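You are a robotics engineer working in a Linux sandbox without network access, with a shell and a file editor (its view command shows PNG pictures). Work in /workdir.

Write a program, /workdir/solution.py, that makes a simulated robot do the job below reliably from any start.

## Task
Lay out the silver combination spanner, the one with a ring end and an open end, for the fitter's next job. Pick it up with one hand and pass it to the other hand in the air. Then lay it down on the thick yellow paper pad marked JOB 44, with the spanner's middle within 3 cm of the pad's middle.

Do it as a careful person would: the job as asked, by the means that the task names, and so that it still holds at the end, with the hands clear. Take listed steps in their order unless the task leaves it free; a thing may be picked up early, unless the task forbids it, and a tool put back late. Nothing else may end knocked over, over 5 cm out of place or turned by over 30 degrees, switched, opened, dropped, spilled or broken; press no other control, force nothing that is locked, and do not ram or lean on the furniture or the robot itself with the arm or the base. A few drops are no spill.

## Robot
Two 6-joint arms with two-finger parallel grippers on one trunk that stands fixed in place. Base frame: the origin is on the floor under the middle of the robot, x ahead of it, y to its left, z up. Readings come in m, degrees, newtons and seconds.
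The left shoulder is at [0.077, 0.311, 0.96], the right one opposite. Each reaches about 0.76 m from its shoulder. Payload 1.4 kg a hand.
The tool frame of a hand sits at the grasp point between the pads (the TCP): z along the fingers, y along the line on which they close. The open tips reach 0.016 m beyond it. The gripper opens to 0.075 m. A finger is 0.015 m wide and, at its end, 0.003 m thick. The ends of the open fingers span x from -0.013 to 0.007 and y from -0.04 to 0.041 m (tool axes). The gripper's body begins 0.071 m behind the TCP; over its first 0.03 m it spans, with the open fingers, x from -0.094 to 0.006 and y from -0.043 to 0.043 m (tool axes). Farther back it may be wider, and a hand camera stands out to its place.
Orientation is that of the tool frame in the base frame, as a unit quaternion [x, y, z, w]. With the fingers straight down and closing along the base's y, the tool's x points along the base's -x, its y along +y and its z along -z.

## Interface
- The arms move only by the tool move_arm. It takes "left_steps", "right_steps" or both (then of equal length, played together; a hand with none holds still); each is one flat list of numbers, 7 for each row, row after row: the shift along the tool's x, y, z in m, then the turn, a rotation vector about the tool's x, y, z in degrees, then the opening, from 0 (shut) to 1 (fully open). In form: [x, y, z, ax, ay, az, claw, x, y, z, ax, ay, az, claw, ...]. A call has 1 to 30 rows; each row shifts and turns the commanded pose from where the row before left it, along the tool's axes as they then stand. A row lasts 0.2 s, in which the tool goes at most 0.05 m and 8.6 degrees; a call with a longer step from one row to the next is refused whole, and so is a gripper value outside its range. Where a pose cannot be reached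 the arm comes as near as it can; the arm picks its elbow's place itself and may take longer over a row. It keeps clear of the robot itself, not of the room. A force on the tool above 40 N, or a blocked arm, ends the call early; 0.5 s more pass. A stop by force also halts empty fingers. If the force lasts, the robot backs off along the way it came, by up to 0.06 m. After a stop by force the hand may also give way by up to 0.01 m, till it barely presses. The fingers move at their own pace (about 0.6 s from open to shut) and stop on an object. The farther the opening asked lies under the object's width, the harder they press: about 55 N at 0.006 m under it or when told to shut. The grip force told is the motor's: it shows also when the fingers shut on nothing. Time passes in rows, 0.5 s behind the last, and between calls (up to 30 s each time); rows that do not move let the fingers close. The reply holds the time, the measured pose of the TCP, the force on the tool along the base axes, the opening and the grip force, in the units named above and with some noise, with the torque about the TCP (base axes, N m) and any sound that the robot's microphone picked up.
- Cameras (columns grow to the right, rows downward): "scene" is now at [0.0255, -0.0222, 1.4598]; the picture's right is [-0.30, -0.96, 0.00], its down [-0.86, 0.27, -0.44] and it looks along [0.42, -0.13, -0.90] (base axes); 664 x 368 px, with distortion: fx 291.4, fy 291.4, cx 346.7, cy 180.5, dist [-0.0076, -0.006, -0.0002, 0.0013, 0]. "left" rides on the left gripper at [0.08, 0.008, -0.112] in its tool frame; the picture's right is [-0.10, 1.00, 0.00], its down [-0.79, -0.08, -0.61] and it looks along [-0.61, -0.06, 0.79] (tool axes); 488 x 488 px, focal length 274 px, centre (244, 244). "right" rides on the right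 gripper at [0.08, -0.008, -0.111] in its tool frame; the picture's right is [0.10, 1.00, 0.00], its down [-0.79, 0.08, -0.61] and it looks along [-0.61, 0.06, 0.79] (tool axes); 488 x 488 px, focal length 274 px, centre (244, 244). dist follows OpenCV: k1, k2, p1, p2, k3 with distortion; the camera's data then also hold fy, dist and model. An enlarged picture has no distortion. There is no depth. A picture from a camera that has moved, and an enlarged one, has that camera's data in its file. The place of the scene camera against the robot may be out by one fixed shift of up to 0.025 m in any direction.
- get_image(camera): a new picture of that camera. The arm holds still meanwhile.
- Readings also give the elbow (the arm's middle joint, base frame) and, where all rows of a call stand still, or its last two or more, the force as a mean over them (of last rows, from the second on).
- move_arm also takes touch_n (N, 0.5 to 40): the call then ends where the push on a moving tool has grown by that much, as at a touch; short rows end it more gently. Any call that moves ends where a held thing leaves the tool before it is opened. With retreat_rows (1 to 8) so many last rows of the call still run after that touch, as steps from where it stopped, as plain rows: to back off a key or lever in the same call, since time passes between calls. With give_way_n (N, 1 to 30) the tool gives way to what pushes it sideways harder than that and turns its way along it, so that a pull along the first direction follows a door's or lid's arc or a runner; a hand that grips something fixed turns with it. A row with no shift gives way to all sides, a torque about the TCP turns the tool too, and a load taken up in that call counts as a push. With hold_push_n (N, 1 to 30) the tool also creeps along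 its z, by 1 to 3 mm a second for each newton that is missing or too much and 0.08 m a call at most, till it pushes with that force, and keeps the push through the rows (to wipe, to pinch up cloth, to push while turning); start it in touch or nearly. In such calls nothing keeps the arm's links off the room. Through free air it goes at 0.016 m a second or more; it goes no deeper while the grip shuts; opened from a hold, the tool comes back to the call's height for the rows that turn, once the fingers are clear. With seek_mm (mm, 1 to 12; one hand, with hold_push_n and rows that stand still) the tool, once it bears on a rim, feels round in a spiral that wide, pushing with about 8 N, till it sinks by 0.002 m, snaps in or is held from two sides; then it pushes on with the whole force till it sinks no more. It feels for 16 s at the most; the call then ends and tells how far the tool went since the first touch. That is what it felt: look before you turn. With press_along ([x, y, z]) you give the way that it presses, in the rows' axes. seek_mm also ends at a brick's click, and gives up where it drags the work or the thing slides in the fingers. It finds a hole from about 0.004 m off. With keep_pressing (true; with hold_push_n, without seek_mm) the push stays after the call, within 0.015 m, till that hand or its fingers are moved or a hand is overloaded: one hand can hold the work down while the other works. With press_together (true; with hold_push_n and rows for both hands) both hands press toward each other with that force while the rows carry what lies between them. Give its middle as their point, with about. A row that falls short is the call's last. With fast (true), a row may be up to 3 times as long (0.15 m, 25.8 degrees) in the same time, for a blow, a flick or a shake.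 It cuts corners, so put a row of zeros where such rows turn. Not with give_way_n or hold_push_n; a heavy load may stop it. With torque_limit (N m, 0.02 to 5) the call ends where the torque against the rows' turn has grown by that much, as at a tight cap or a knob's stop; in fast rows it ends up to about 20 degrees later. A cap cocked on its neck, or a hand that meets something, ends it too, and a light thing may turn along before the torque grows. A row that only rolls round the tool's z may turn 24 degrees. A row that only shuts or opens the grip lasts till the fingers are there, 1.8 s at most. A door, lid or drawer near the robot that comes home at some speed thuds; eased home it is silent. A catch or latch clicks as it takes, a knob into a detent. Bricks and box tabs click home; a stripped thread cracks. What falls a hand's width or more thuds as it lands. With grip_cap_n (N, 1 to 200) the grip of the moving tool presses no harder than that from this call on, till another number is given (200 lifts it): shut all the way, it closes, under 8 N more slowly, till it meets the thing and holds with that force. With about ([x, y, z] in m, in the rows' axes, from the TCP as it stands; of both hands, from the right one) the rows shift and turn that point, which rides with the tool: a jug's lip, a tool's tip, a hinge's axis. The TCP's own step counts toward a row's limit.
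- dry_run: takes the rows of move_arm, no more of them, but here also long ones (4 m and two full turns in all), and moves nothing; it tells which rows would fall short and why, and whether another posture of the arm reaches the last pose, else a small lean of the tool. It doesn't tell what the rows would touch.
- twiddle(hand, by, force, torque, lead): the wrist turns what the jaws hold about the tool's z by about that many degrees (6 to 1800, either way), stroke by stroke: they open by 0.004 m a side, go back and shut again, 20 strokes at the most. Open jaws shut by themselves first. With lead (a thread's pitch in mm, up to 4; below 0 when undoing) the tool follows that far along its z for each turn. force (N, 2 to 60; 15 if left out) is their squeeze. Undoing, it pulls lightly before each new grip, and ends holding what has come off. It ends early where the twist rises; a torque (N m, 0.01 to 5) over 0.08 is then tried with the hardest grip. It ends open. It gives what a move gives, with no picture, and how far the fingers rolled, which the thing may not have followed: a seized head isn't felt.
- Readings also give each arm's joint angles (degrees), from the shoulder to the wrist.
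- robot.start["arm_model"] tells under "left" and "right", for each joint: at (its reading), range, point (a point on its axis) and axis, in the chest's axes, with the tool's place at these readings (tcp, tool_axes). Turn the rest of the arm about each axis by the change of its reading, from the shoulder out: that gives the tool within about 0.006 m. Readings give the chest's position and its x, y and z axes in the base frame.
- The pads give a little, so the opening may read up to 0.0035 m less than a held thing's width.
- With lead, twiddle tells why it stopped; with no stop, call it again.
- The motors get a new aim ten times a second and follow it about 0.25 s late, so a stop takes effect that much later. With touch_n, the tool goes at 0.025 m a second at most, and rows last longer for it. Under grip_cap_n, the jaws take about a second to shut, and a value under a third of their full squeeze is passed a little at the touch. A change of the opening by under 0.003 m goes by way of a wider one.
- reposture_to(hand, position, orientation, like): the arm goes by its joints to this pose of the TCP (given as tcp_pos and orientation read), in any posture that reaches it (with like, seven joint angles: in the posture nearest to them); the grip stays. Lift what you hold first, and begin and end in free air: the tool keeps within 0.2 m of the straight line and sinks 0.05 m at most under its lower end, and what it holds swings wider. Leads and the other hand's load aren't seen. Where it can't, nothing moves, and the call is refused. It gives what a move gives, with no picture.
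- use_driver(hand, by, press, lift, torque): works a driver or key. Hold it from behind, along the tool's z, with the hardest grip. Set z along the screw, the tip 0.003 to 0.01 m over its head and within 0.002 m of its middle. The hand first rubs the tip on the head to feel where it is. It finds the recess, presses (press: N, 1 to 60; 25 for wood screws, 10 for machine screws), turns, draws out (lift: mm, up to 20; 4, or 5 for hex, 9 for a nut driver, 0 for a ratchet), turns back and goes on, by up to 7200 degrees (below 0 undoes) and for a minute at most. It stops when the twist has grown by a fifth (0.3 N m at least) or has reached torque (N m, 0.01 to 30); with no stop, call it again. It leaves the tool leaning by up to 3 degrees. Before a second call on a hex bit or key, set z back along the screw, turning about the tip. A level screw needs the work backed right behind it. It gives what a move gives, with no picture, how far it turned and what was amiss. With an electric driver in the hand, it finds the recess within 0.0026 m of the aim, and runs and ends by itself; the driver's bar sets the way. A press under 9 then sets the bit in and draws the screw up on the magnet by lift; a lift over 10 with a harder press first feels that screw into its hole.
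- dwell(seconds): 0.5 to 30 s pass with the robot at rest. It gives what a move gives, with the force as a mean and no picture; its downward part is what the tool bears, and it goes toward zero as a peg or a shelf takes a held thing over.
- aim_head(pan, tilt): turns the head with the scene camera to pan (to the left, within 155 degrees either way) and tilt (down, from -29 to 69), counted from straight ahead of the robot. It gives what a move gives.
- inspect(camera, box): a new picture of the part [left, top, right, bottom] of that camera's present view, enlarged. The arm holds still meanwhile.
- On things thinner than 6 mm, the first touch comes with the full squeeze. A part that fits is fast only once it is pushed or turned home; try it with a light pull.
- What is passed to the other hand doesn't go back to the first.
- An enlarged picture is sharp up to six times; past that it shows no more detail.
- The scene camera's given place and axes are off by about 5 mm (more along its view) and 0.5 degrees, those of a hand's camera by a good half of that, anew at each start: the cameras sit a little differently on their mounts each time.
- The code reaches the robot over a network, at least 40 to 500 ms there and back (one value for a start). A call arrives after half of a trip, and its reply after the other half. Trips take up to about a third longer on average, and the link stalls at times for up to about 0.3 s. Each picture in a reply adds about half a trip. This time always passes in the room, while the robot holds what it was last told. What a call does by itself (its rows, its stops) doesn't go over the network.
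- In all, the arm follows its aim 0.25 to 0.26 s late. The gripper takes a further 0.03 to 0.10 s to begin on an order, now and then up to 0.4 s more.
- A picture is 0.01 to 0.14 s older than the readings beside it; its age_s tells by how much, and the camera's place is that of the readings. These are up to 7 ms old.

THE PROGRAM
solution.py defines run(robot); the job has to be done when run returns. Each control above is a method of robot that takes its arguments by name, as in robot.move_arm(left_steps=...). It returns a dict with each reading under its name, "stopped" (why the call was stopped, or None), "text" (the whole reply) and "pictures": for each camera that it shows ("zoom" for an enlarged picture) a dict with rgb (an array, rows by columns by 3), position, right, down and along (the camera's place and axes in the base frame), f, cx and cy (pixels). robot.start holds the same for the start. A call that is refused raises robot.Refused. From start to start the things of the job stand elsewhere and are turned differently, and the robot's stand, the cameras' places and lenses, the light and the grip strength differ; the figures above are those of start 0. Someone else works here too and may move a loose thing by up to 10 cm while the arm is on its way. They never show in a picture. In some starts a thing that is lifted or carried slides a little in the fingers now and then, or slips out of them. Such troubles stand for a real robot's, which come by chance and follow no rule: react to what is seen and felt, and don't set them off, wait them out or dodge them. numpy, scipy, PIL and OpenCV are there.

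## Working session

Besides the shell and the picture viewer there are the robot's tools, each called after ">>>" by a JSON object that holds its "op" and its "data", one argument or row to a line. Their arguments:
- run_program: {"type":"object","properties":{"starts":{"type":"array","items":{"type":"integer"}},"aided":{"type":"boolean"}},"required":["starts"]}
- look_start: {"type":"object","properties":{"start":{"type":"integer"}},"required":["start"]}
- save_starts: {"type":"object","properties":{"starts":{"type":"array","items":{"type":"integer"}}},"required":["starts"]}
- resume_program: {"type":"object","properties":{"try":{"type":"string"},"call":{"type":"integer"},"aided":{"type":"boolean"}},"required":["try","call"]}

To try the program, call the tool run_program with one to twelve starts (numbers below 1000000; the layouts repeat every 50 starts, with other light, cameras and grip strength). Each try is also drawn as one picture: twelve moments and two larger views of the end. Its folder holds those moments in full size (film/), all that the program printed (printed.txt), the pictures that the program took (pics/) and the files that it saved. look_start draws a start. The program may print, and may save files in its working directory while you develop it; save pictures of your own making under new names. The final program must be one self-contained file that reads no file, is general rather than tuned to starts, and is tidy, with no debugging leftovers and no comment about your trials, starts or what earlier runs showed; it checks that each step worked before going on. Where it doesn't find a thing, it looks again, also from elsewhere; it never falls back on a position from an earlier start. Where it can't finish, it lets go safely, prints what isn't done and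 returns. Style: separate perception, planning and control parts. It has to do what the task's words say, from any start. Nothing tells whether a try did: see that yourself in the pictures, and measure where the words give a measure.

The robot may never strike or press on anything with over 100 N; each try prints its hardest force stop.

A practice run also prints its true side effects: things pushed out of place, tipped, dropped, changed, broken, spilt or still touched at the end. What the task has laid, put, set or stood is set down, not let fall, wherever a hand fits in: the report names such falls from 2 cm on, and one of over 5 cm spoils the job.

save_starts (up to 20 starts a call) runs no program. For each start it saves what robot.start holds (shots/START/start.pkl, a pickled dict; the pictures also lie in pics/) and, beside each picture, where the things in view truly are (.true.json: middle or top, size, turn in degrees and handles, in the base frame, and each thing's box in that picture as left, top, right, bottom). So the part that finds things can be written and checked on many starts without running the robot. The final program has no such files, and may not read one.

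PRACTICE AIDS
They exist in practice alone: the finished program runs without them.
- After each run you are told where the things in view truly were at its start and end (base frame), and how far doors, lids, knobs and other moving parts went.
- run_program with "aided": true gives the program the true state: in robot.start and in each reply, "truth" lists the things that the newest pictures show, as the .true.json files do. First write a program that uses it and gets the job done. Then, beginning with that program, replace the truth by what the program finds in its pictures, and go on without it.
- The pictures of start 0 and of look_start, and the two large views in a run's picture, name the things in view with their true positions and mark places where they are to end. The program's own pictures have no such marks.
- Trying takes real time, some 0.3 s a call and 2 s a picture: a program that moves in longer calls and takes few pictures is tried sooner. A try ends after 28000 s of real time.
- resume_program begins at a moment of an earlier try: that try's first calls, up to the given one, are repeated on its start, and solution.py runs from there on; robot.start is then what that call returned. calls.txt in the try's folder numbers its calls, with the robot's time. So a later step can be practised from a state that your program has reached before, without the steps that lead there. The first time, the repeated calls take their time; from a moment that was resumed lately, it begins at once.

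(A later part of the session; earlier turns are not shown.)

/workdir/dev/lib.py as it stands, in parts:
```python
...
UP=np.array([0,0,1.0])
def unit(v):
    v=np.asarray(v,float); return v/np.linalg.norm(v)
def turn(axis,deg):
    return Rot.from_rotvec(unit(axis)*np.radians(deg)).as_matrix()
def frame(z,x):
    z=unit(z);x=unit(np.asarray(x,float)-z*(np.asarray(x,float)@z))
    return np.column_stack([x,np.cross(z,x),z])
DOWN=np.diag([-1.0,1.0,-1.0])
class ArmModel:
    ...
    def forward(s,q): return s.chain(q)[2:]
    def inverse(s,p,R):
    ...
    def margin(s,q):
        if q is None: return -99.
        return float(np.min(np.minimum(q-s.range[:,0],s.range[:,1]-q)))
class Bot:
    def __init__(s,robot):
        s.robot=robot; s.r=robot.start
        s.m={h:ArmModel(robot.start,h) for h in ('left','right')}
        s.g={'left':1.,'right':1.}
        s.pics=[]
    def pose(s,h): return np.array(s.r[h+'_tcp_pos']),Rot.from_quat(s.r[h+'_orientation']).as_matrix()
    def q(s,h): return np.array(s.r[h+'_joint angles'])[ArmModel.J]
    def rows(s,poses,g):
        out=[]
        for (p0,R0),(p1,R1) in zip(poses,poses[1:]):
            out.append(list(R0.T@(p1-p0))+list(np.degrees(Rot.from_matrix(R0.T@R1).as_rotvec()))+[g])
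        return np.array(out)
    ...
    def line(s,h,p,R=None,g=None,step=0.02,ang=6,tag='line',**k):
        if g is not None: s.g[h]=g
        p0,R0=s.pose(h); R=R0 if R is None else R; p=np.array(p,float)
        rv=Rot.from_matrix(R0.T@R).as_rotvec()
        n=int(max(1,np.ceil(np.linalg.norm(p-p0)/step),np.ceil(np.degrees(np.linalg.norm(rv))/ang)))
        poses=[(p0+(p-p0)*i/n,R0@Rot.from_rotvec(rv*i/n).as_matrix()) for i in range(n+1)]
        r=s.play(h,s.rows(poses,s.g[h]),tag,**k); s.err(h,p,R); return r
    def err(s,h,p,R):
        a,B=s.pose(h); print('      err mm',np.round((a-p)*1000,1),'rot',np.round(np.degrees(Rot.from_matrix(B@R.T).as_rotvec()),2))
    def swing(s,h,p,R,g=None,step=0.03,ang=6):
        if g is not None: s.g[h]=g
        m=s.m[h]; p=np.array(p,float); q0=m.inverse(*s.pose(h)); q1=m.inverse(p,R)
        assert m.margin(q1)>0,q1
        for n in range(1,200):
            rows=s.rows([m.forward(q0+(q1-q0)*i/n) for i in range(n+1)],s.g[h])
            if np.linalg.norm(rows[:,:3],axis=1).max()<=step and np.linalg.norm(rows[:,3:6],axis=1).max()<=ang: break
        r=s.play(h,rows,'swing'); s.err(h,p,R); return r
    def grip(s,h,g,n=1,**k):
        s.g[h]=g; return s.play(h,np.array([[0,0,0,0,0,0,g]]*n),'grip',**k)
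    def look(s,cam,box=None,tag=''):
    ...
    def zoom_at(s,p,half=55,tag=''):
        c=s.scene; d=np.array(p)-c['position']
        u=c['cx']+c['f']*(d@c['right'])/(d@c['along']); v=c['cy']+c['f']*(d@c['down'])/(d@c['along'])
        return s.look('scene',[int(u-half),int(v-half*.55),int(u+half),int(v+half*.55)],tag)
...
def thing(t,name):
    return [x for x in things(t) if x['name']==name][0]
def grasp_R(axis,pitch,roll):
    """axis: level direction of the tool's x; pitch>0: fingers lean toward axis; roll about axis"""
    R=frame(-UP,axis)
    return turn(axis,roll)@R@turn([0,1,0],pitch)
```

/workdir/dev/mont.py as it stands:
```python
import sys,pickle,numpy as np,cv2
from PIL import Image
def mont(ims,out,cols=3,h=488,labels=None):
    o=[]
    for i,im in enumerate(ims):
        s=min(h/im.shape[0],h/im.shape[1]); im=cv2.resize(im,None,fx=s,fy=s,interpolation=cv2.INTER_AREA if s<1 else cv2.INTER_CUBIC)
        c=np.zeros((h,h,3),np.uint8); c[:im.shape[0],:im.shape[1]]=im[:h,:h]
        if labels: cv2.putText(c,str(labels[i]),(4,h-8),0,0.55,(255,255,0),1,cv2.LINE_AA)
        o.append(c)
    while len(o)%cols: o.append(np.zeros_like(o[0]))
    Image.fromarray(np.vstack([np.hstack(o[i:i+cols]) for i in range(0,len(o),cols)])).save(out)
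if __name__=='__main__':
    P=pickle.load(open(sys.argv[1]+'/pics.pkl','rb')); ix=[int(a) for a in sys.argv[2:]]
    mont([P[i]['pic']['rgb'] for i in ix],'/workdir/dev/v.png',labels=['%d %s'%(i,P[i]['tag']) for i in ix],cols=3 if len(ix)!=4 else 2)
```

View /workdir/dev/v.png

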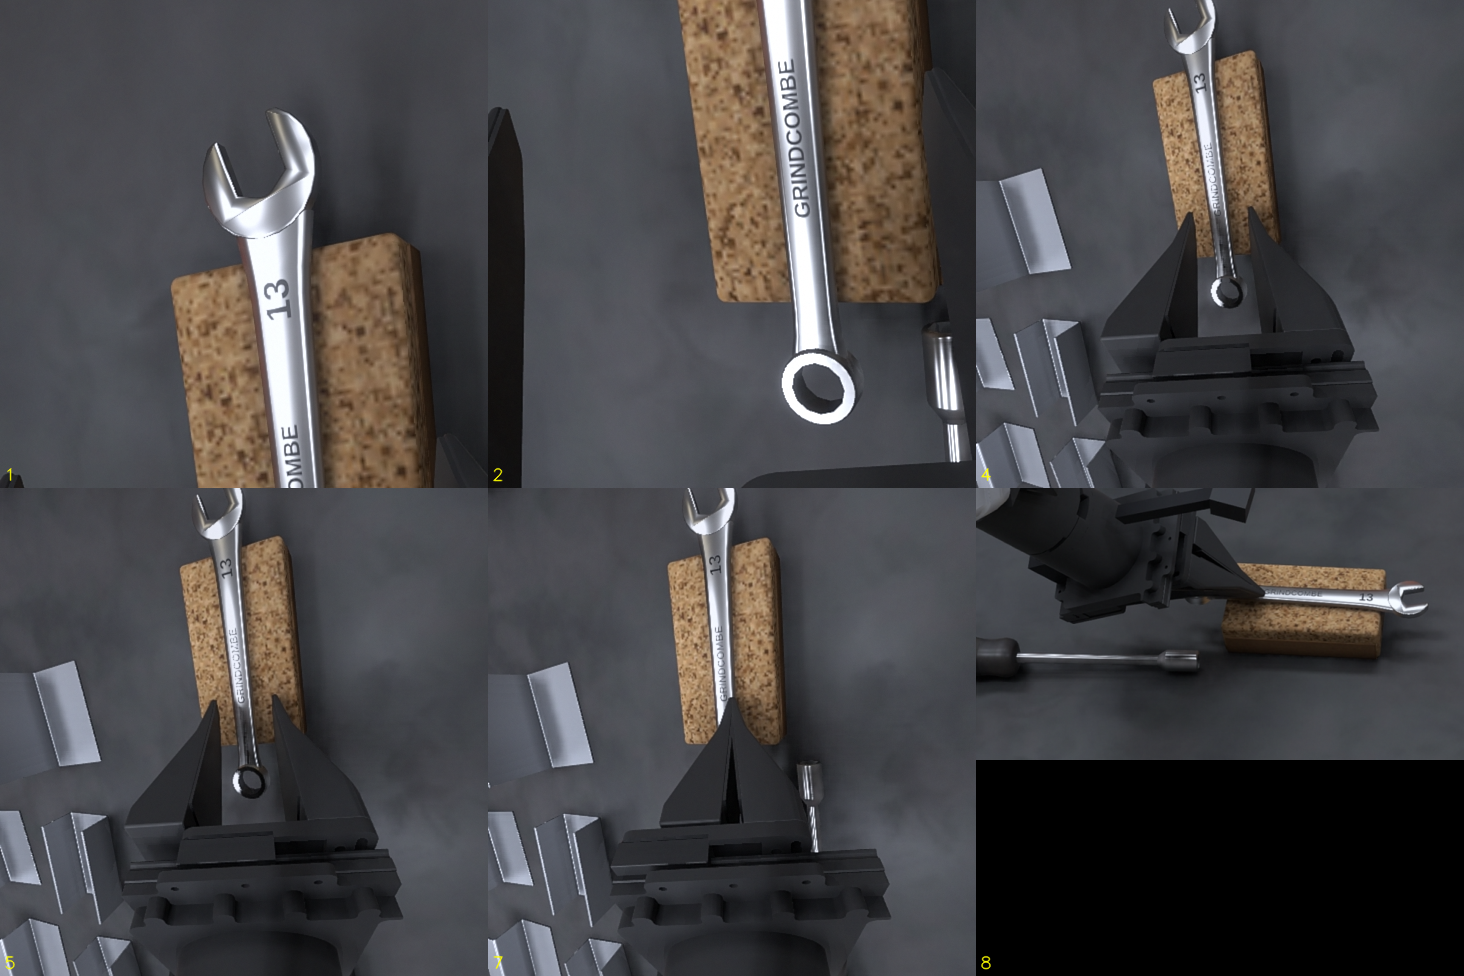

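```bash
cd /workdir/dev; python3 - <<'E'
s=open('lib.py').read()
s=s.replace("""        s.pics=[]
""","""        s.pics=[]
        s.cmd={h:s.pose(h) for h in ('left','right')}
""")
s=s.replace("p0,R0=s.pose(h); R=R0 if","p0,R0=s.cmd[h]; R=R0 if")
s=s.replace("q0=m.inverse(*s.pose(h))","q0=m.inverse(*s.cmd[h])")
s=s.replace("""    def err(s,h,p,R):
""","""    def err(s,h,p,R):
        s.cmd[h]=(p,R)
""")
s=s.replace("rows=s.rows([m.forward(q0+(q1-q0)*i/n) for i in range(n+1)],s.g[h])","rows=s.rows([s.cmd[h]]+[m.forward(q0+(q1-q0)*i/n) for i in range(1,n)]+[(p,R)],s.g[h])")
open('lib.py','w').write(s)
E
cat > e3.py <<'E'
def run(robot):
    b=Bot(robot)
    sp=np.array(thing(robot.start['truth'],'spanner')['centre'])
    b.r=robot.aim_head(pan=0,tilt=55)
    b.scene=b.look('scene')
    P=np.array([0.36,-0.05,0.93])
    v=unit(P-b.scene['position'])
    R=frame([0,1,0],np.cross(v,[0,1,0])*-1)
    if b.m['right'].margin(b.m['right'].inverse(P,R))<0: R=frame([0,1,0],np.cross(v,[0,1,0]))
    b.swing('right',P,R,g=0.0)
    b.zoom_at(P-R[:,2]*0.06,130,'profile'); b.zoom_at(P-R[:,2]*0.02,55,'tip')
    b.line('right',P,R@turn([0,0,1],-90 if b.q('right')[5]>0 else 90),g=0.3)
    b.zoom_at(P-R[:,2]*0.06,130,'front'); b.zoom_at(P-R[:,2]*0.02,55,'tip')
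    b.swing('right',[0.3,-0.42,0.98],DOWN,g=1.0)
    ax=np.array([0,-1.,0])
    g=sp+[0,0.077,0.004]
    R=grasp_R(ax,15,14)
    tip=np.array([-0.003,0,0.004])
    b.swing('left',g+[-0.08,0.03,0.12],R)
    b.line('left',g+[0,0,0.03]-R@tip,R,g=0.5)
    b.look('left');b.zoom_at(g)
    b.line('left',g-R@tip,R,step=0.008)
    b.look('left');b.zoom_at(g)
    b.grip('left',0.0)
    b.look('left');b.zoom_at(g)
    b.line('left',b.cmd['left'][0]+[-0.01,0,0.03],step=0.008)
    b.look('left');b.zoom_at(g+[0,-0.05,0.03],80)
    H=np.array([sp[0]-0.11,-0.02,0.84])
    RL=grasp_R(ax,25,0)
    b.swing('left',H+[0,0.077,0.01]-RL@tip,RL)
    b.look('left');b.zoom_at(H,80)
    c=np.array(thing(b.truth,'spanner')['centre'])
    RR=grasp_R(-ax,30,0)
    tipR=np.array([-0.002,0,0.006])
    gR=c+[0,-0.025,0]-RR@tipR
    b.swing('right',gR+[0,-0.09,0.06],RR)
    b.look('right')
    b.line('right',gR+[0,-0.03,0.03],RR,g=0.6)
    b.look('right'); b.look('left');b.zoom_at(c+[0,0,0.06],110)
    b.line('right',gR,RR)
    b.look('right'); b.look('left');b.zoom_at(c+[0,0,0.06],110)
    for d in (0.01,0.02,0.03,0.04,0.05):
        print(d,robot.dry_run(right_steps=list(RR.T@np.array([0,d,0]))+[0,0,0,0.6])['text'])
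    b.grip('right',0.0)
    b.look('right'); b.look('left');b.zoom_at(c)
    b.grip('left',0.6)
    b.look('right')
    b.line('left',b.cmd['left'][0]+[0,0.05,0.05])
    b.look('right');b.zoom_at(c)
    b.swing('left',[0.3,0.42,0.98],DOWN)
    pad=np.array(thing(robot.start['truth'],'job card pad')['centre'])
    b.line('right',pad+[0,-0.025,0.04]-RR@tipR)
    b.look('right');b.zoom_at(pad)
    b.line('right',b.cmd['right'][0]+[0,0,-0.035],step=0.004)
    b.look('right');b.zoom_at(pad)
    b.grip('right',0.35)
    b.look('right');b.zoom_at(pad)
    b.line('right',b.cmd['right'][0]+[0,-0.02,0.08])
    b.look('right');b.zoom_at(pad)
E
cat lib.py e3.py > ../solution.py
```

```text
(no output)
```

>>> {"op": "run_program", "data": {
  "starts": [0],
  "aided": true
}}

```text
start 0: the program ran to its end; ended at 59 s after 62 calls; force stops 0; side effects: none; picture: runs/007_start0/film.png
truly, at the start (base frame, m): spanner middle [0.63, 0.1, 0.792], turned -90.0 degrees; job card pad middle [0.518, -0.143, 0.764], turned 175.0 degrees; sponge middle [0.55, 0.72, 0.776]; nut driver middle [0.6, 0.283, 0.775], turned -90.0 degrees
truly, at the end (base frame, m): spanner middle [0.521, -0.139, 0.77], turned -87.0 degrees; job card pad middle [0.518, -0.143, 0.764], turned 175.0 degrees; sanding block middle [0.63, 0.1, 0.775], turned -90.0 degrees; nut driver middle [0.6, 0.283, 0.775], turned -90.0 degrees; height gauge middle [0.907, -0.183, 0.858], turned -90.0 degrees; angle bracket middle [0.818, 0.12, 0.787], turned -87.0 degrees; gauge slider middle [0.957, -0.154, 0.92], slid to 0.0 (shut 0.0, open 0.098)
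truly, parts that move: gauge slider slides from 0 (shut) to 98 (open) mm: 0 at the start, 0 to 0 on the way, 0 at the end
e': [0.517, -0.018, 0.83], 'yaw': -88.0, 'tilt': 16, 'foot_top_z': [0.815, 0.845]}]
   pic 24 scene  [{'centre': [0.517, -0.018, 0.83], 'yaw': -88.0, 'tilt': 16, 'foot_top_z': [0.815, 0.845]}]
grip 43.4 left p [0.5179 0.0596 0.8434] q [ 16.1  52.3  67.7  54.1  66.8 108.1] F [-0.5, 0.6, -0.9] w 0.0456 0.0 None []
   pic 25 right  [{'centre': [0.517, -0.018, 0.83], 'yaw': -88.0, 'tilt': 16, 'foot_top_z': [0.815, 0.845]}]
line 45.1 left p [0.5173 0.1065 0.8933] q [ 10.5  47.4  64.9  64.2  65.9 101.5] F [0.6, -1.1, -2.2] w 0.0456 0.1 None []
      err mm [ -2.7   0.5 -11.6] rot [0.68 1.35 0.11]
   pic 26 right  [{'centre': [0.517, -0.018, 0.829], 'yaw': -88.0, 'tilt': 16, 'foot_top_z': [0.814, 0.844]}]
   pic 27 scene  [{'centre': [0.517, -0.018, 0.829], 'yaw': -88.0, 'tilt': 16, 'foot_top_z': [0.814, 0.844]}]
swing 49.7 left p [0.3034 0.4201 0.9789] q [-22.9   8.5  95.7  75.8  89.6 -22.7] F [5.8, 2.0, 2.4] w 0.0456 0.0 None []
      err mm [ 3.4  0.1 -1.1] rot [-0.34 -0.23  0.23]
line 51.8 right p [ 0.5184 -0.1707  0.8107] q [ 1.3 52.7 77.2 49.2 61.2 91.7] F [-2.9, 0.2, 0.0] w 0.0137 55.1 None []
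      err mm [ 0.4 -1.4  0.5] rot [-1.26 -0.19 -0.22]
   pic 28 right  [{'centre': [0.519, -0.143, 0.795], 'yaw': -88.0, 'tilt': 19, 'foot_top_z': [0.779, 0.811]}]
   pic 29 scene  [{'centre': [0.519, -0.143, 0.795], 'yaw': -88.0, 'tilt': 19, 'foot_top_z': [0.779, 0.811]}]
line 54.7 right p [ 0.5221 -0.1674  0.7869] q [ 1.3 56.2 77.4 44.8 59.5 91.7] F [-3.3, 0.4, 3.4] w 0.0137 54.5 None []
      err mm [ 4.1  1.9 11.7] rot [ 0.59 -0.7  -0.19]
   pic 30 right  [{'centre': [0.522, -0.139, 0.773], 'yaw': -88.0, 'tilt': 18, 'foot_top_z': [0.76, 0.786]}]
   pic 31 scene  [{'centre': [0.522, -0.139, 0.773], 'yaw': -88.0, 'tilt': 18, 'foot_top_z': [0.76, 0.786]}]
grip 56.7 right p [ 0.5221 -0.1668  0.7875] q [ 1.3 56.1 77.4 44.8 59.4 91.7] F [-0.3, -0.7, 0.3] w 0.0258 0.0 None []
   pic 32 right  [{'centre': [0.522, -0.139, 0.77], 'yaw': -87.0, 'tilt': 2, 'foot_top_z': [0.765, 0.775]}]
   pic 33 scene  [{'centre': [0.522, -0.139, 0.77], 'yaw': -87.0, 'tilt': 2, 'foot_top_z': [0.765, 0.775]}]
line 58.9 right p [ 0.5147 -0.1871  0.8479] q [-1.1 49.9 73.9 57.8 59.7 89. ] F [0.0, -0.6, -3.7] w 0.0258 0.1 None []
      err mm [-3.3  2.2 -7.3] rot [ 0.33  1.24 -0.25]
   pic 34 right  [{'centre': [0.521, -0.139, 0.77], 'yaw': -87.0, 'tilt': 2, 'foot_top_z': [0.765, 0.775]}]
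   pic 35 scene  [{'centre': [0.521, -0.139, 0.77], 'yaw': -87.0, 'tilt': 2, 'foot_top_z': [0.765, 0.775]}]
```

```bash
cd /workdir; cut -c1-230 runs/007_start0/printed.txt | head -62; python3 dev/mont.py runs/007_start0 1 2 3 7 9 12 13 14 21; python3 - <<'E'
import pickle,numpy as np
from PIL import Image
P=pickle.load(open('/workdir/runs/007_start0/pics.pkl','rb'))
f=lambda i:(255*(P[i]['pic']['rgb']/255.)**0.55).astype(np.uint8)
Image.fromarray(np.vstack([np.hstack([f(1)[:360],f(2)[:360]]),np.hstack([f(3)[:360],f(4)[:360]]),np.hstack([f(21)[:360],f(24)[:360]])])).save('/workdir/dev/v2.png')
E
```

```text
   pic 0 scene  [{'centre': [0.63, 0.1, 0.792], 'yaw': -90.0, 'tilt': 2, 'foot_top_z': [0.787, 0.797]}]
swing 6.5 right p [ 0.3616 -0.0485  0.9326] q [ 14.   33.3 134.4 -78.1  14.2  59.6] F [0.7, 0.6, 1.0] w 0.0 41.8 None []
      err mm [1.6 1.5 2.6] rot [ 0.12 -0.5  -0.14]
   pic 1 scene profile [{'centre': [0.63, 0.1, 0.792], 'yaw': -90.0, 'tilt': 2, 'foot_top_z': [0.787, 0.797]}]
   pic 2 scene tip [{'centre': [0.63, 0.1, 0.792], 'yaw': -90.0, 'tilt': 2, 'foot_top_z': [0.787, 0.797]}]
line 10.8 right p [ 0.3609 -0.0501  0.9279] q [ 16.7  23.3 148.8 -81.1  16.8 -30.7] F [2.2, 0.0, -3.3] w 0.0219 0.1 None []
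      err mm [ 0.9 -0.1 -2.1] rot [-0.29  0.62 -0.02]
   pic 3 scene front [{'centre': [0.63, 0.1, 0.792], 'yaw': -90.0, 'tilt': 2, 'foot_top_z': [0.787, 0.797]}]
   pic 4 scene tip [{'centre': [0.63, 0.1, 0.792], 'yaw': -90.0, 'tilt': 2, 'foot_top_z': [0.787, 0.797]}]
swing 17.0 right p [ 0.3002 -0.4191  0.9761] q [-22.8   8.6  96.4  75.8  89.8 -23. ] F [1.0, -0.7, -1.8] w 0.0748 0.0 None []
      err mm [ 0.2  0.9 -3.9] rot [0.46 0.69 0.23]
swing 20.9 left p [0.5469 0.2088 0.9179] q [ 0.9 38.  73.2 54.6 75.7 90.7] F [-11.4, 0.8, -1.8] w 0.0749 0.1 None []
      err mm [-3.1  1.8  1.9] rot [ 0.59 -0.11 -0.04]
line 22.9 left p [0.628  0.176  0.8353] q [ 4.  65.8 42.1 56.6 75.7 94. ] F [-10.2, -0.3, -0.1] w 0.0382 0.0 None []
      err mm [-0.9  0.9  4.8] rot [-0.37 -0.44 -0.19]
   pic 5 left  [{'centre': [0.63, 0.1, 0.792], 'yaw': -90.0, 'tilt': 2, 'foot_top_z': [0.787, 0.797]}]
   pic 6 scene  [{'centre': [0.63, 0.1, 0.792], 'yaw': -90.0, 'tilt': 2, 'foot_top_z': [0.787, 0.797]}]
line 24.8 left p [0.6302 0.1755 0.8084] q [ 4.  67.7 44.4 52.1 75.7 94. ] F [-3.4, 0.4, 1.5] w 0.0382 0.0 None []
      err mm [1.3 0.4 7.9] rot [-0.4  -0.77 -0.15]
   pic 7 left  [{'centre': [0.63, 0.1, 0.792], 'yaw': -90.0, 'tilt': 2, 'foot_top_z': [0.787, 0.797]}]
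   pic 8 scene  [{'centre': [0.63, 0.1, 0.792], 'yaw': -90.0, 'tilt': 2, 'foot_top_z': [0.787, 0.797]}]
grip 26.3 left p [0.6299 0.1759 0.8073] q [ 4.1 68.2 43.6 52.8 75.8 94. ] F [-6.0, 0.8, 1.4] w 0.0195 54.8 None []
   pic 9 left  [{'centre': [0.63, 0.1, 0.792], 'yaw': -90.0, 'tilt': 1, 'foot_top_z': [0.787, 0.797]}]
   pic 10 scene  [{'centre': [0.63, 0.1, 0.792], 'yaw': -90.0, 'tilt': 1, 'foot_top_z': [0.787, 0.797]}]
line 28.3 left p [0.6157 0.1772 0.8185] q [ 4.1 64.1 48.5 53.7 76.2 94. ] F [-0.5, 0.6, -1.4] w 0.0195 55.4 None []
      err mm [ -3.2   2.1 -12. ] rot [ 0.38  1.29 -0.08]
   pic 11 left  [{'centre': [0.616, 0.101, 0.801], 'yaw': -90.0, 'tilt': 3, 'foot_top_z': [0.795, 0.808]}]
   pic 12 scene  [{'centre': [0.616, 0.101, 0.801], 'yaw': -90.0, 'tilt': 3, 'foot_top_z': [0.795, 0.808]}]
swing 30.7 left p [0.5193 0.0611 0.8427] q [ 16.   52.3  67.6  53.8  67.4 107.5] F [11.5, -3.1, -2.7] w 0.0195 55.4 None []
      err mm [ -0.7   5.1 -12.2] rot [1.59 0.61 0.11]
   pic 13 left  [{'centre': [0.514, -0.018, 0.834], 'yaw': -90.0, 'tilt': 18, 'foot_top_z': [0.813, 0.854]}]
   pic 14 scene  [{'centre': [0.514, -0.018, 0.834], 'yaw': -90.0, 'tilt': 18, 'foot_top_z': [0.813, 0.854]}]
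swing 35.3 right p [ 0.5135 -0.1362  0.9034] q [ 5.4 43.8 71.6 61.  60.4 96.2] F [-9.2, -0.2, -1.3] w 0.0748 0.0 None []
      err mm [-0.5 -1.9  3.2] rot [-0.16 -0.51  0.03]
   pic 15 right  [{'centre': [0.514, -0.018, 0.834], 'yaw': -90.0, 'tilt': 17, 'foot_top_z': [0.814, 0.854]}]
line 37.0 right p [ 0.515  -0.0737  0.8783] q [ 12.8  46.7  72.9  52.2  60.2 104.8] F [0.6, -0.6, 2.1] w 0.0447 0.1 None []
      err mm [1.  0.6 8.1] rot [ 0.77 -0.77  0.05]
   pic 16 right  [{'centre': [0.514, -0.018, 0.834], 'yaw': -90.0, 'tilt': 17, 'foot_top_z': [0.814, 0.854]}]
   pic 17 left  [{'centre': [0.514, -0.018, 0.834], 'yaw': -90.0, 'tilt': 17, 'foot_top_z': [0.814, 0.854]}]
   pic 18 scene  [{'centre': [0.514, -0.018, 0.834], 'yaw': -90.0, 'tilt': 17, 'foot_top_z': [0.814, 0.854]}]
line 38.9 right p [ 0.5159 -0.0444  0.8482] q [ 16.3  50.5  73.3  46.2  60.7 108.7] F [-3.7, -0.7, 1.3] w 0.0447 0.1 None []
      err mm [ 1.9 -0.1  8. ] rot [ 0.74 -0.59  0.01]
   pic 19 right  [{'centre': [0.514, -0.018, 0.834], 'yaw': -90.0, 'tilt': 17, 'foot_top_z': [0.814, 0.854]}]
   pic 20 left  [{'centre': [0.514, -0.018, 0.834], 'yaw': -90.0, 'tilt': 17, 'foot_top_z': [0.814, 0.854]}]
   pic 21 scene  [{'centre': [0.514, -0.018, 0.834], 'yaw': -90.0, 'tilt': 17, 'foot_top_z': [0.814, 0.854]}]
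0.01 every row is in reach
0.02 every row is in reach
0.03 every row is in reach
0.04 every row is in reach
0.05 every row is in reach
grip 41.6 right p [ 0.5161 -0.0437  0.8472] q [ 16.5  50.5  73.3  46.   61.2 109. ] F [1.0, -0.4, 1.8] w 0.0143 55.3 None []
   pic 22 right  [{'centre': [0.517, -0.018, 0.83], 'yaw': -89.0, 'tilt': 16, 'foot_top_z': [0.815, 0.845]}]
   pic 23 left  [{'centre': [0.517, -0.018, 0.83], 'yaw': -88.0, 'tilt': 16, 'foot_top_z': [0.815, 0.845]}]
   pic 24 scene  [{'centre': [0.517, -0.018, 0.83], 'yaw': -88.0, 'tilt': 16, 'foot_top_z': [0.815, 0.845]}]
grip 43.4 left p [0.5179 0.0596 0.8434] q [ 16.1  52.3  67.7  54.1  66.8 108.1] F [-0.5, 0.6, -0.9] w 0.0456 0.0 None []
   pic 25 right  [{'centre': [0.517, -0.018, 0.83], 'yaw': -88.0, 'tilt': 16, 'foot_top_z': [0.815, 0.845]}]
line 45.1 left p [0.5173 0.1065 0.8933] q [ 10.5  47.4  64.9  64.2  65.9 101.5] F [0.6, -1.1, -2.2] w 0.0456 0.1 None []
      err mm [ -2.7   0.5 -11.6] rot [0.68 1.35 0.11]
   pic 26 right  [{'centre': [0.517, -0.018, 0.829], 'yaw': -88.0, 'tilt': 16, 'foot_top_z': [0.814, 0.844]}]
   pic 27 scene  [{'centre': [0.517, -0.018, 0.829], 'yaw': -88.0, 'tilt': 16, 'foot_top_z': [0.814, 0.844]}]
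swing 49.7 left p [0.3034 0.4201 0.9789] q [-22.9   8.5  95.7  75.8  89.6 -22.7] F [5.8, 2.0, 2.4] w 0.0456 0.0 None []
      err mm [ 3.4  0.1 -1.1] rot [-0.34 -0.23  0.23]
```

View /workdir/dev/v.png

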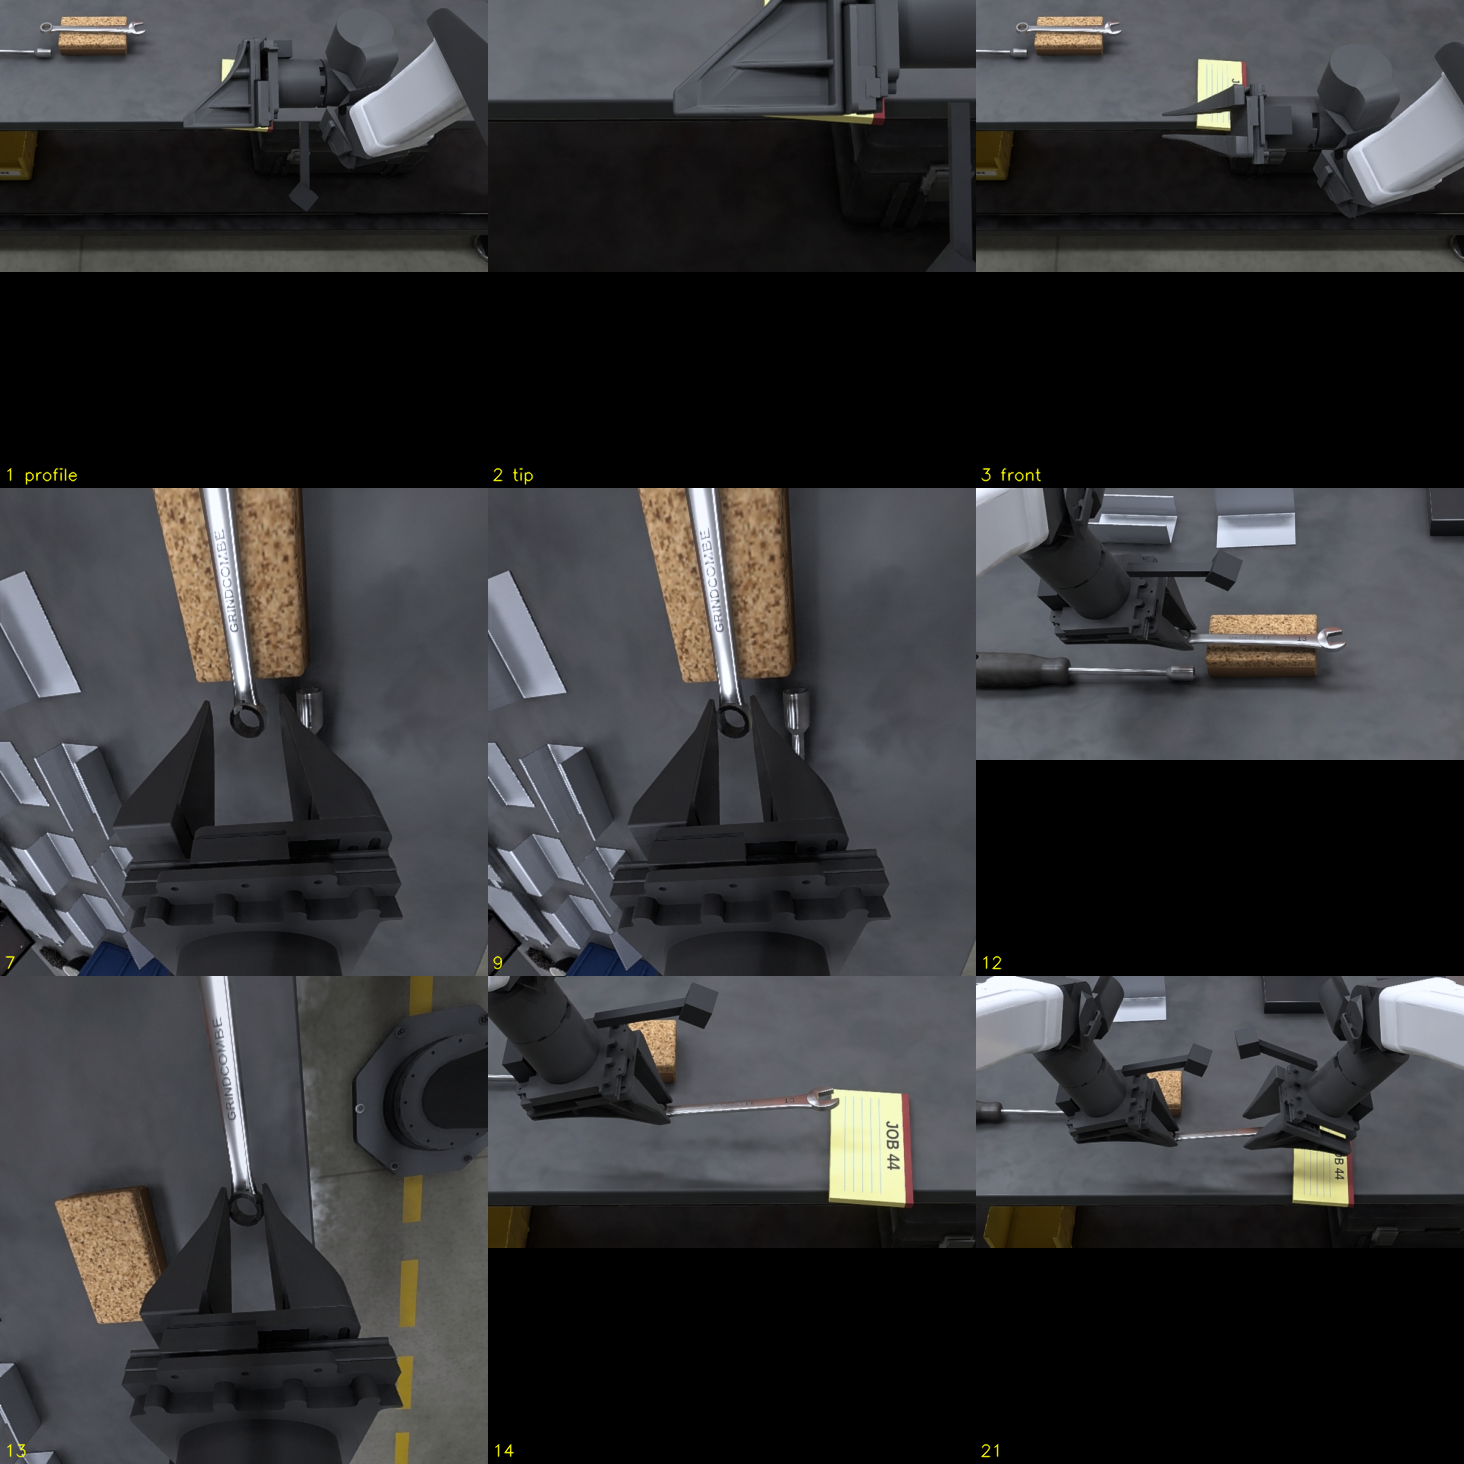

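View /workdir/dev/v2.png

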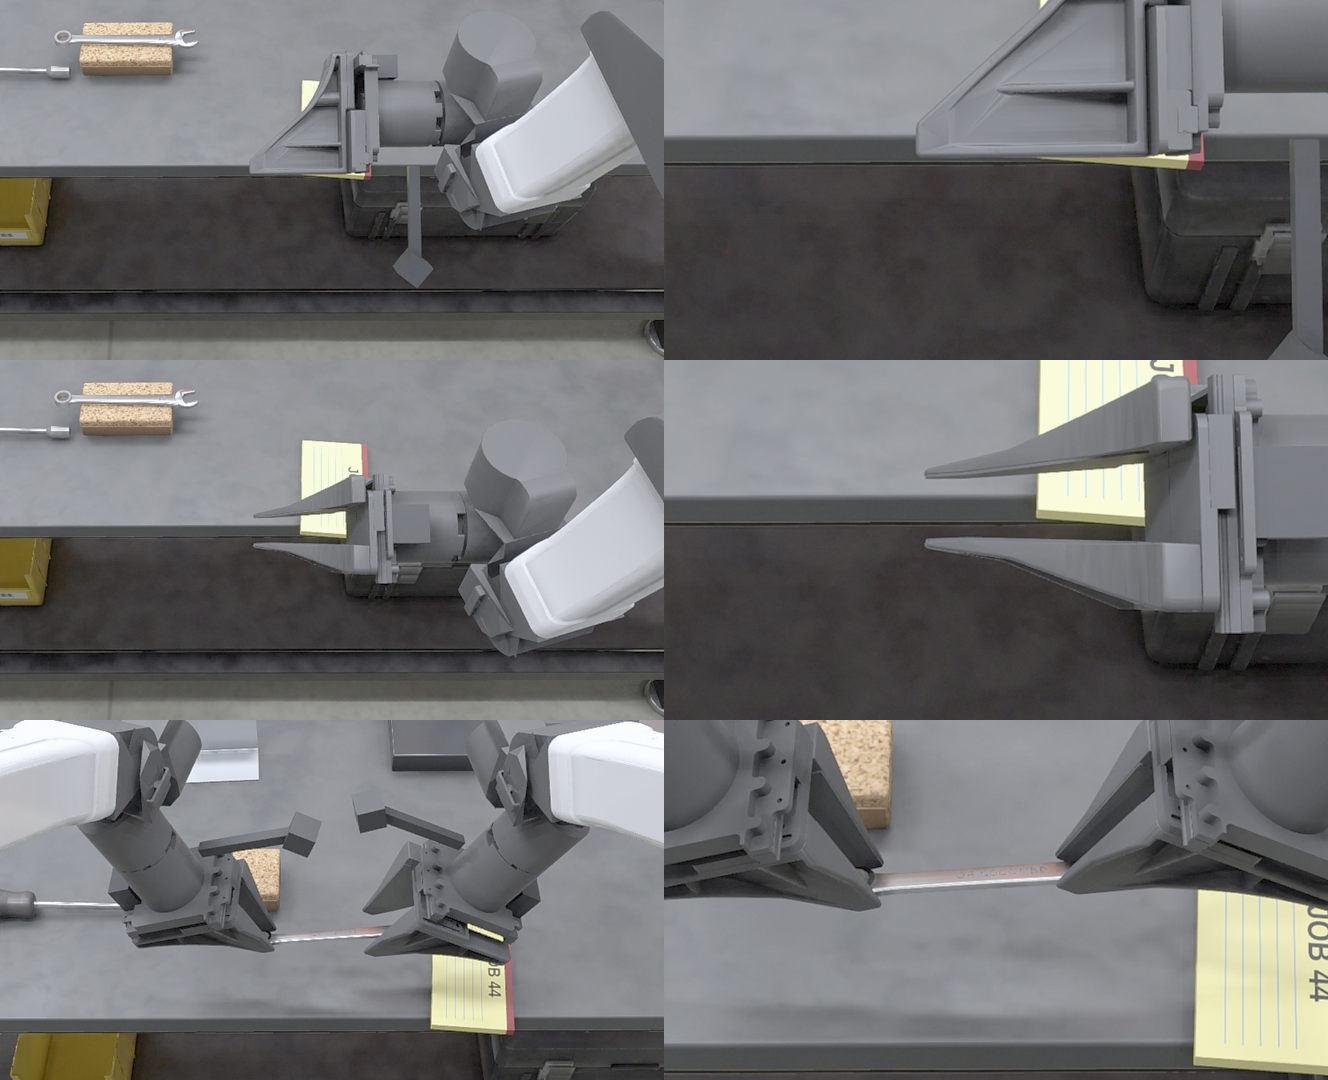

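```bash
cd /workdir/dev; python3 - <<'E'
s=open('lib.py').read()
s=s.replace("""    def swing(""","""    def settle(s,h,p,R,n=5,tol=0.0015):
        p=np.array(p,float)
        for i in range(n):
            a,B=s.pose(h); e=p-a
            print('   settle',i,np.round(e*1000,1),np.round(np.degrees(Rot.from_matrix(R@B.T).as_rotvec()),1))
            if np.linalg.norm(e)<tol: break
            s.line(h,s.cmd[h][0]+e,R@B.T@s.cmd[h][1],step=0.01)
    def swing(""")
s=s.replace("""        a,B=s.pose(h); print('      err mm',""","""        a,B=s.pose(h); s.log.append((h,s.m[h].inverse(p,R),s.m[h].inverse(a,B),s.r['time'])); pickle.dump(s.log,open('log.pkl','wb'))
        print('      err mm',""")
s=s.replace("        s.pics=[]\n","        s.pics=[];s.log=[]\n")
s+='''
def least_roll(m,p,axis,pitch,tip,extra=(0,)):
    for roll in range(0,40):
        for sg in (1,-1):
            R=grasp_R(axis,pitch,sg*roll)
            qs=[m.inverse(p+UP*e-R@tip,R) for e in extra]
            if all(m.margin(q)>3 and q[2]>25 for q in qs): return R,sg*roll
    return None,99
'''
open('lib.py','w').write(s)
E
cat > e4.py <<'E'
def run(robot):
    b=Bot(robot)
    b.swing('right',[0.27,-0.45,0.98],DOWN)
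    b.swing('left',[0.27,0.47,0.98],DOWN)
    b.r=robot.aim_head(pan=0,tilt=52)
    b.scene=b.look('scene',tag='survey')
    b.zoom_at([0.58,-0.05,0.77],130,'wide')
    T=lambda n:np.array(thing(b.truth,n)['centre'])
    def AX():
        y=np.radians(thing(b.truth,'spanner')['yaw']); return np.array([np.cos(y),np.sin(y),0])
    sp=T('spanner'); pad=T('job card pad')
    b.zoom_at(sp,55,'spanner')
    ax=AX(); L=b.m['left']
    tip=np.array([-0.003,0,0.006])
    R,roll=least_roll(L,sp+[-0.04,0,0.09]-ax*0.05,ax,25,tip)
    b.swing('left',sp+[-0.04,0,0.09]-ax*0.05,R)
    b.look('left',tag='hover'); b.look('left',[100,50,360,310],'hoverzoom')
    sp=T('spanner'); ax=AX()
    g=sp-ax*0.077+[0,0,0.002]
    R,roll=least_roll(L,g,ax,20,tip,(0,0.035)); print('ROLL',roll)
    b.line('left',g+[0,0,0.035]-R@tip,R,g=0.45)
    b.settle('left',g+[0,0,0.035]-R@tip,R)
    b.look('left',tag='pre')
    b.line('left',b.cmd['left'][0]-[0,0,0.035],step=0.008)
    b.settle('left',g-R@tip,R)
    b.look('left',tag='at')
    b.grip('left',0.0)
    b.line('left',b.cmd['left'][0]+[-0.015,0,0.055],step=0.012)
    b.look('left',tag='lifted');b.zoom_at(g+[0,-0.05,0.03],60,'lifted')
    H=np.array([sp[0]-0.07,-0.02,0.83])
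    RL=turn([0,1,0],0.4*roll)@R
    if L.margin(L.inverse(H-ax*0.077-RL@tip,RL))<1: H[1]+=0.03
    b.swing('left',H-ax*0.077-RL@tip,RL)
    b.look('left',tag='offered');b.zoom_at(H,60,'offered')
    c=T('spanner'); ax=AX()
    tipR=np.array([-0.002,0,0.006])
    RR,roll=least_roll(b.m['right'],c+ax*0.04,-ax,28,tipR,(0,0.04)); print('ROLLR',roll)
    gR=c+ax*0.04-RR@tipR
    b.swing('right',gR+ax*0.06+[-0.01,0,0.06],RR,g=0.6)
    b.look('right',tag='far')
    b.line('right',gR+ax*0.025+[0,0,0.03],RR)
    b.look('right',tag='near'); b.look('right',[110,30,390,310],'nearzoom')
    b.line('right',gR,RR,step=0.01);b.settle('right',gR,RR)
    b.look('right',tag='at')
    b.grip('right',0.0)
    b.grip('left',0.5)
    b.line('left',b.cmd['left'][0]+[-0.02,0.05,0.06])
    b.look('right',tag='taken');b.zoom_at(c,60,'taken')
    b.swing('left',[0.27,0.47,0.98],DOWN)
    b.look('scene',tag='pad'); pad=T('job card pad')
    best=None
    for yaw in range(30,130,4):
        a=np.array([np.cos(np.radians(yaw)),np.sin(np.radians(yaw)),0])
        R,roll=least_roll(b.m['right'],pad+[0,0,0.008]-a*0.04,a,28,tipR,(0,0.05))
        if best is None or (abs(roll),abs(yaw-90))<best[0]: best=((abs(roll),abs(yaw-90)),R,a)
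    _,RR,a=best; print('PLACE',best[0])
    P=pad+[0,0,0.008]-a*0.04-RR@tipR
    b.swing('right',P+[0,0,0.05],RR)
    b.look('right',tag='overpad');b.zoom_at(pad,70,'overpad')
    b.line('right',P+[0,0,-0.012],step=0.006)
    b.look('right',tag='down')
    b.grip('right',0.35)
    b.line('right',P+[-0.02,0,0.07])
    b.look('right',tag='left it')
    b.swing('right',[0.27,-0.45,0.98],DOWN)
    b.zoom_at(pad,55,'end')
E
cat lib.py e4.py > ../solution.py
```

```text
(no output)
```

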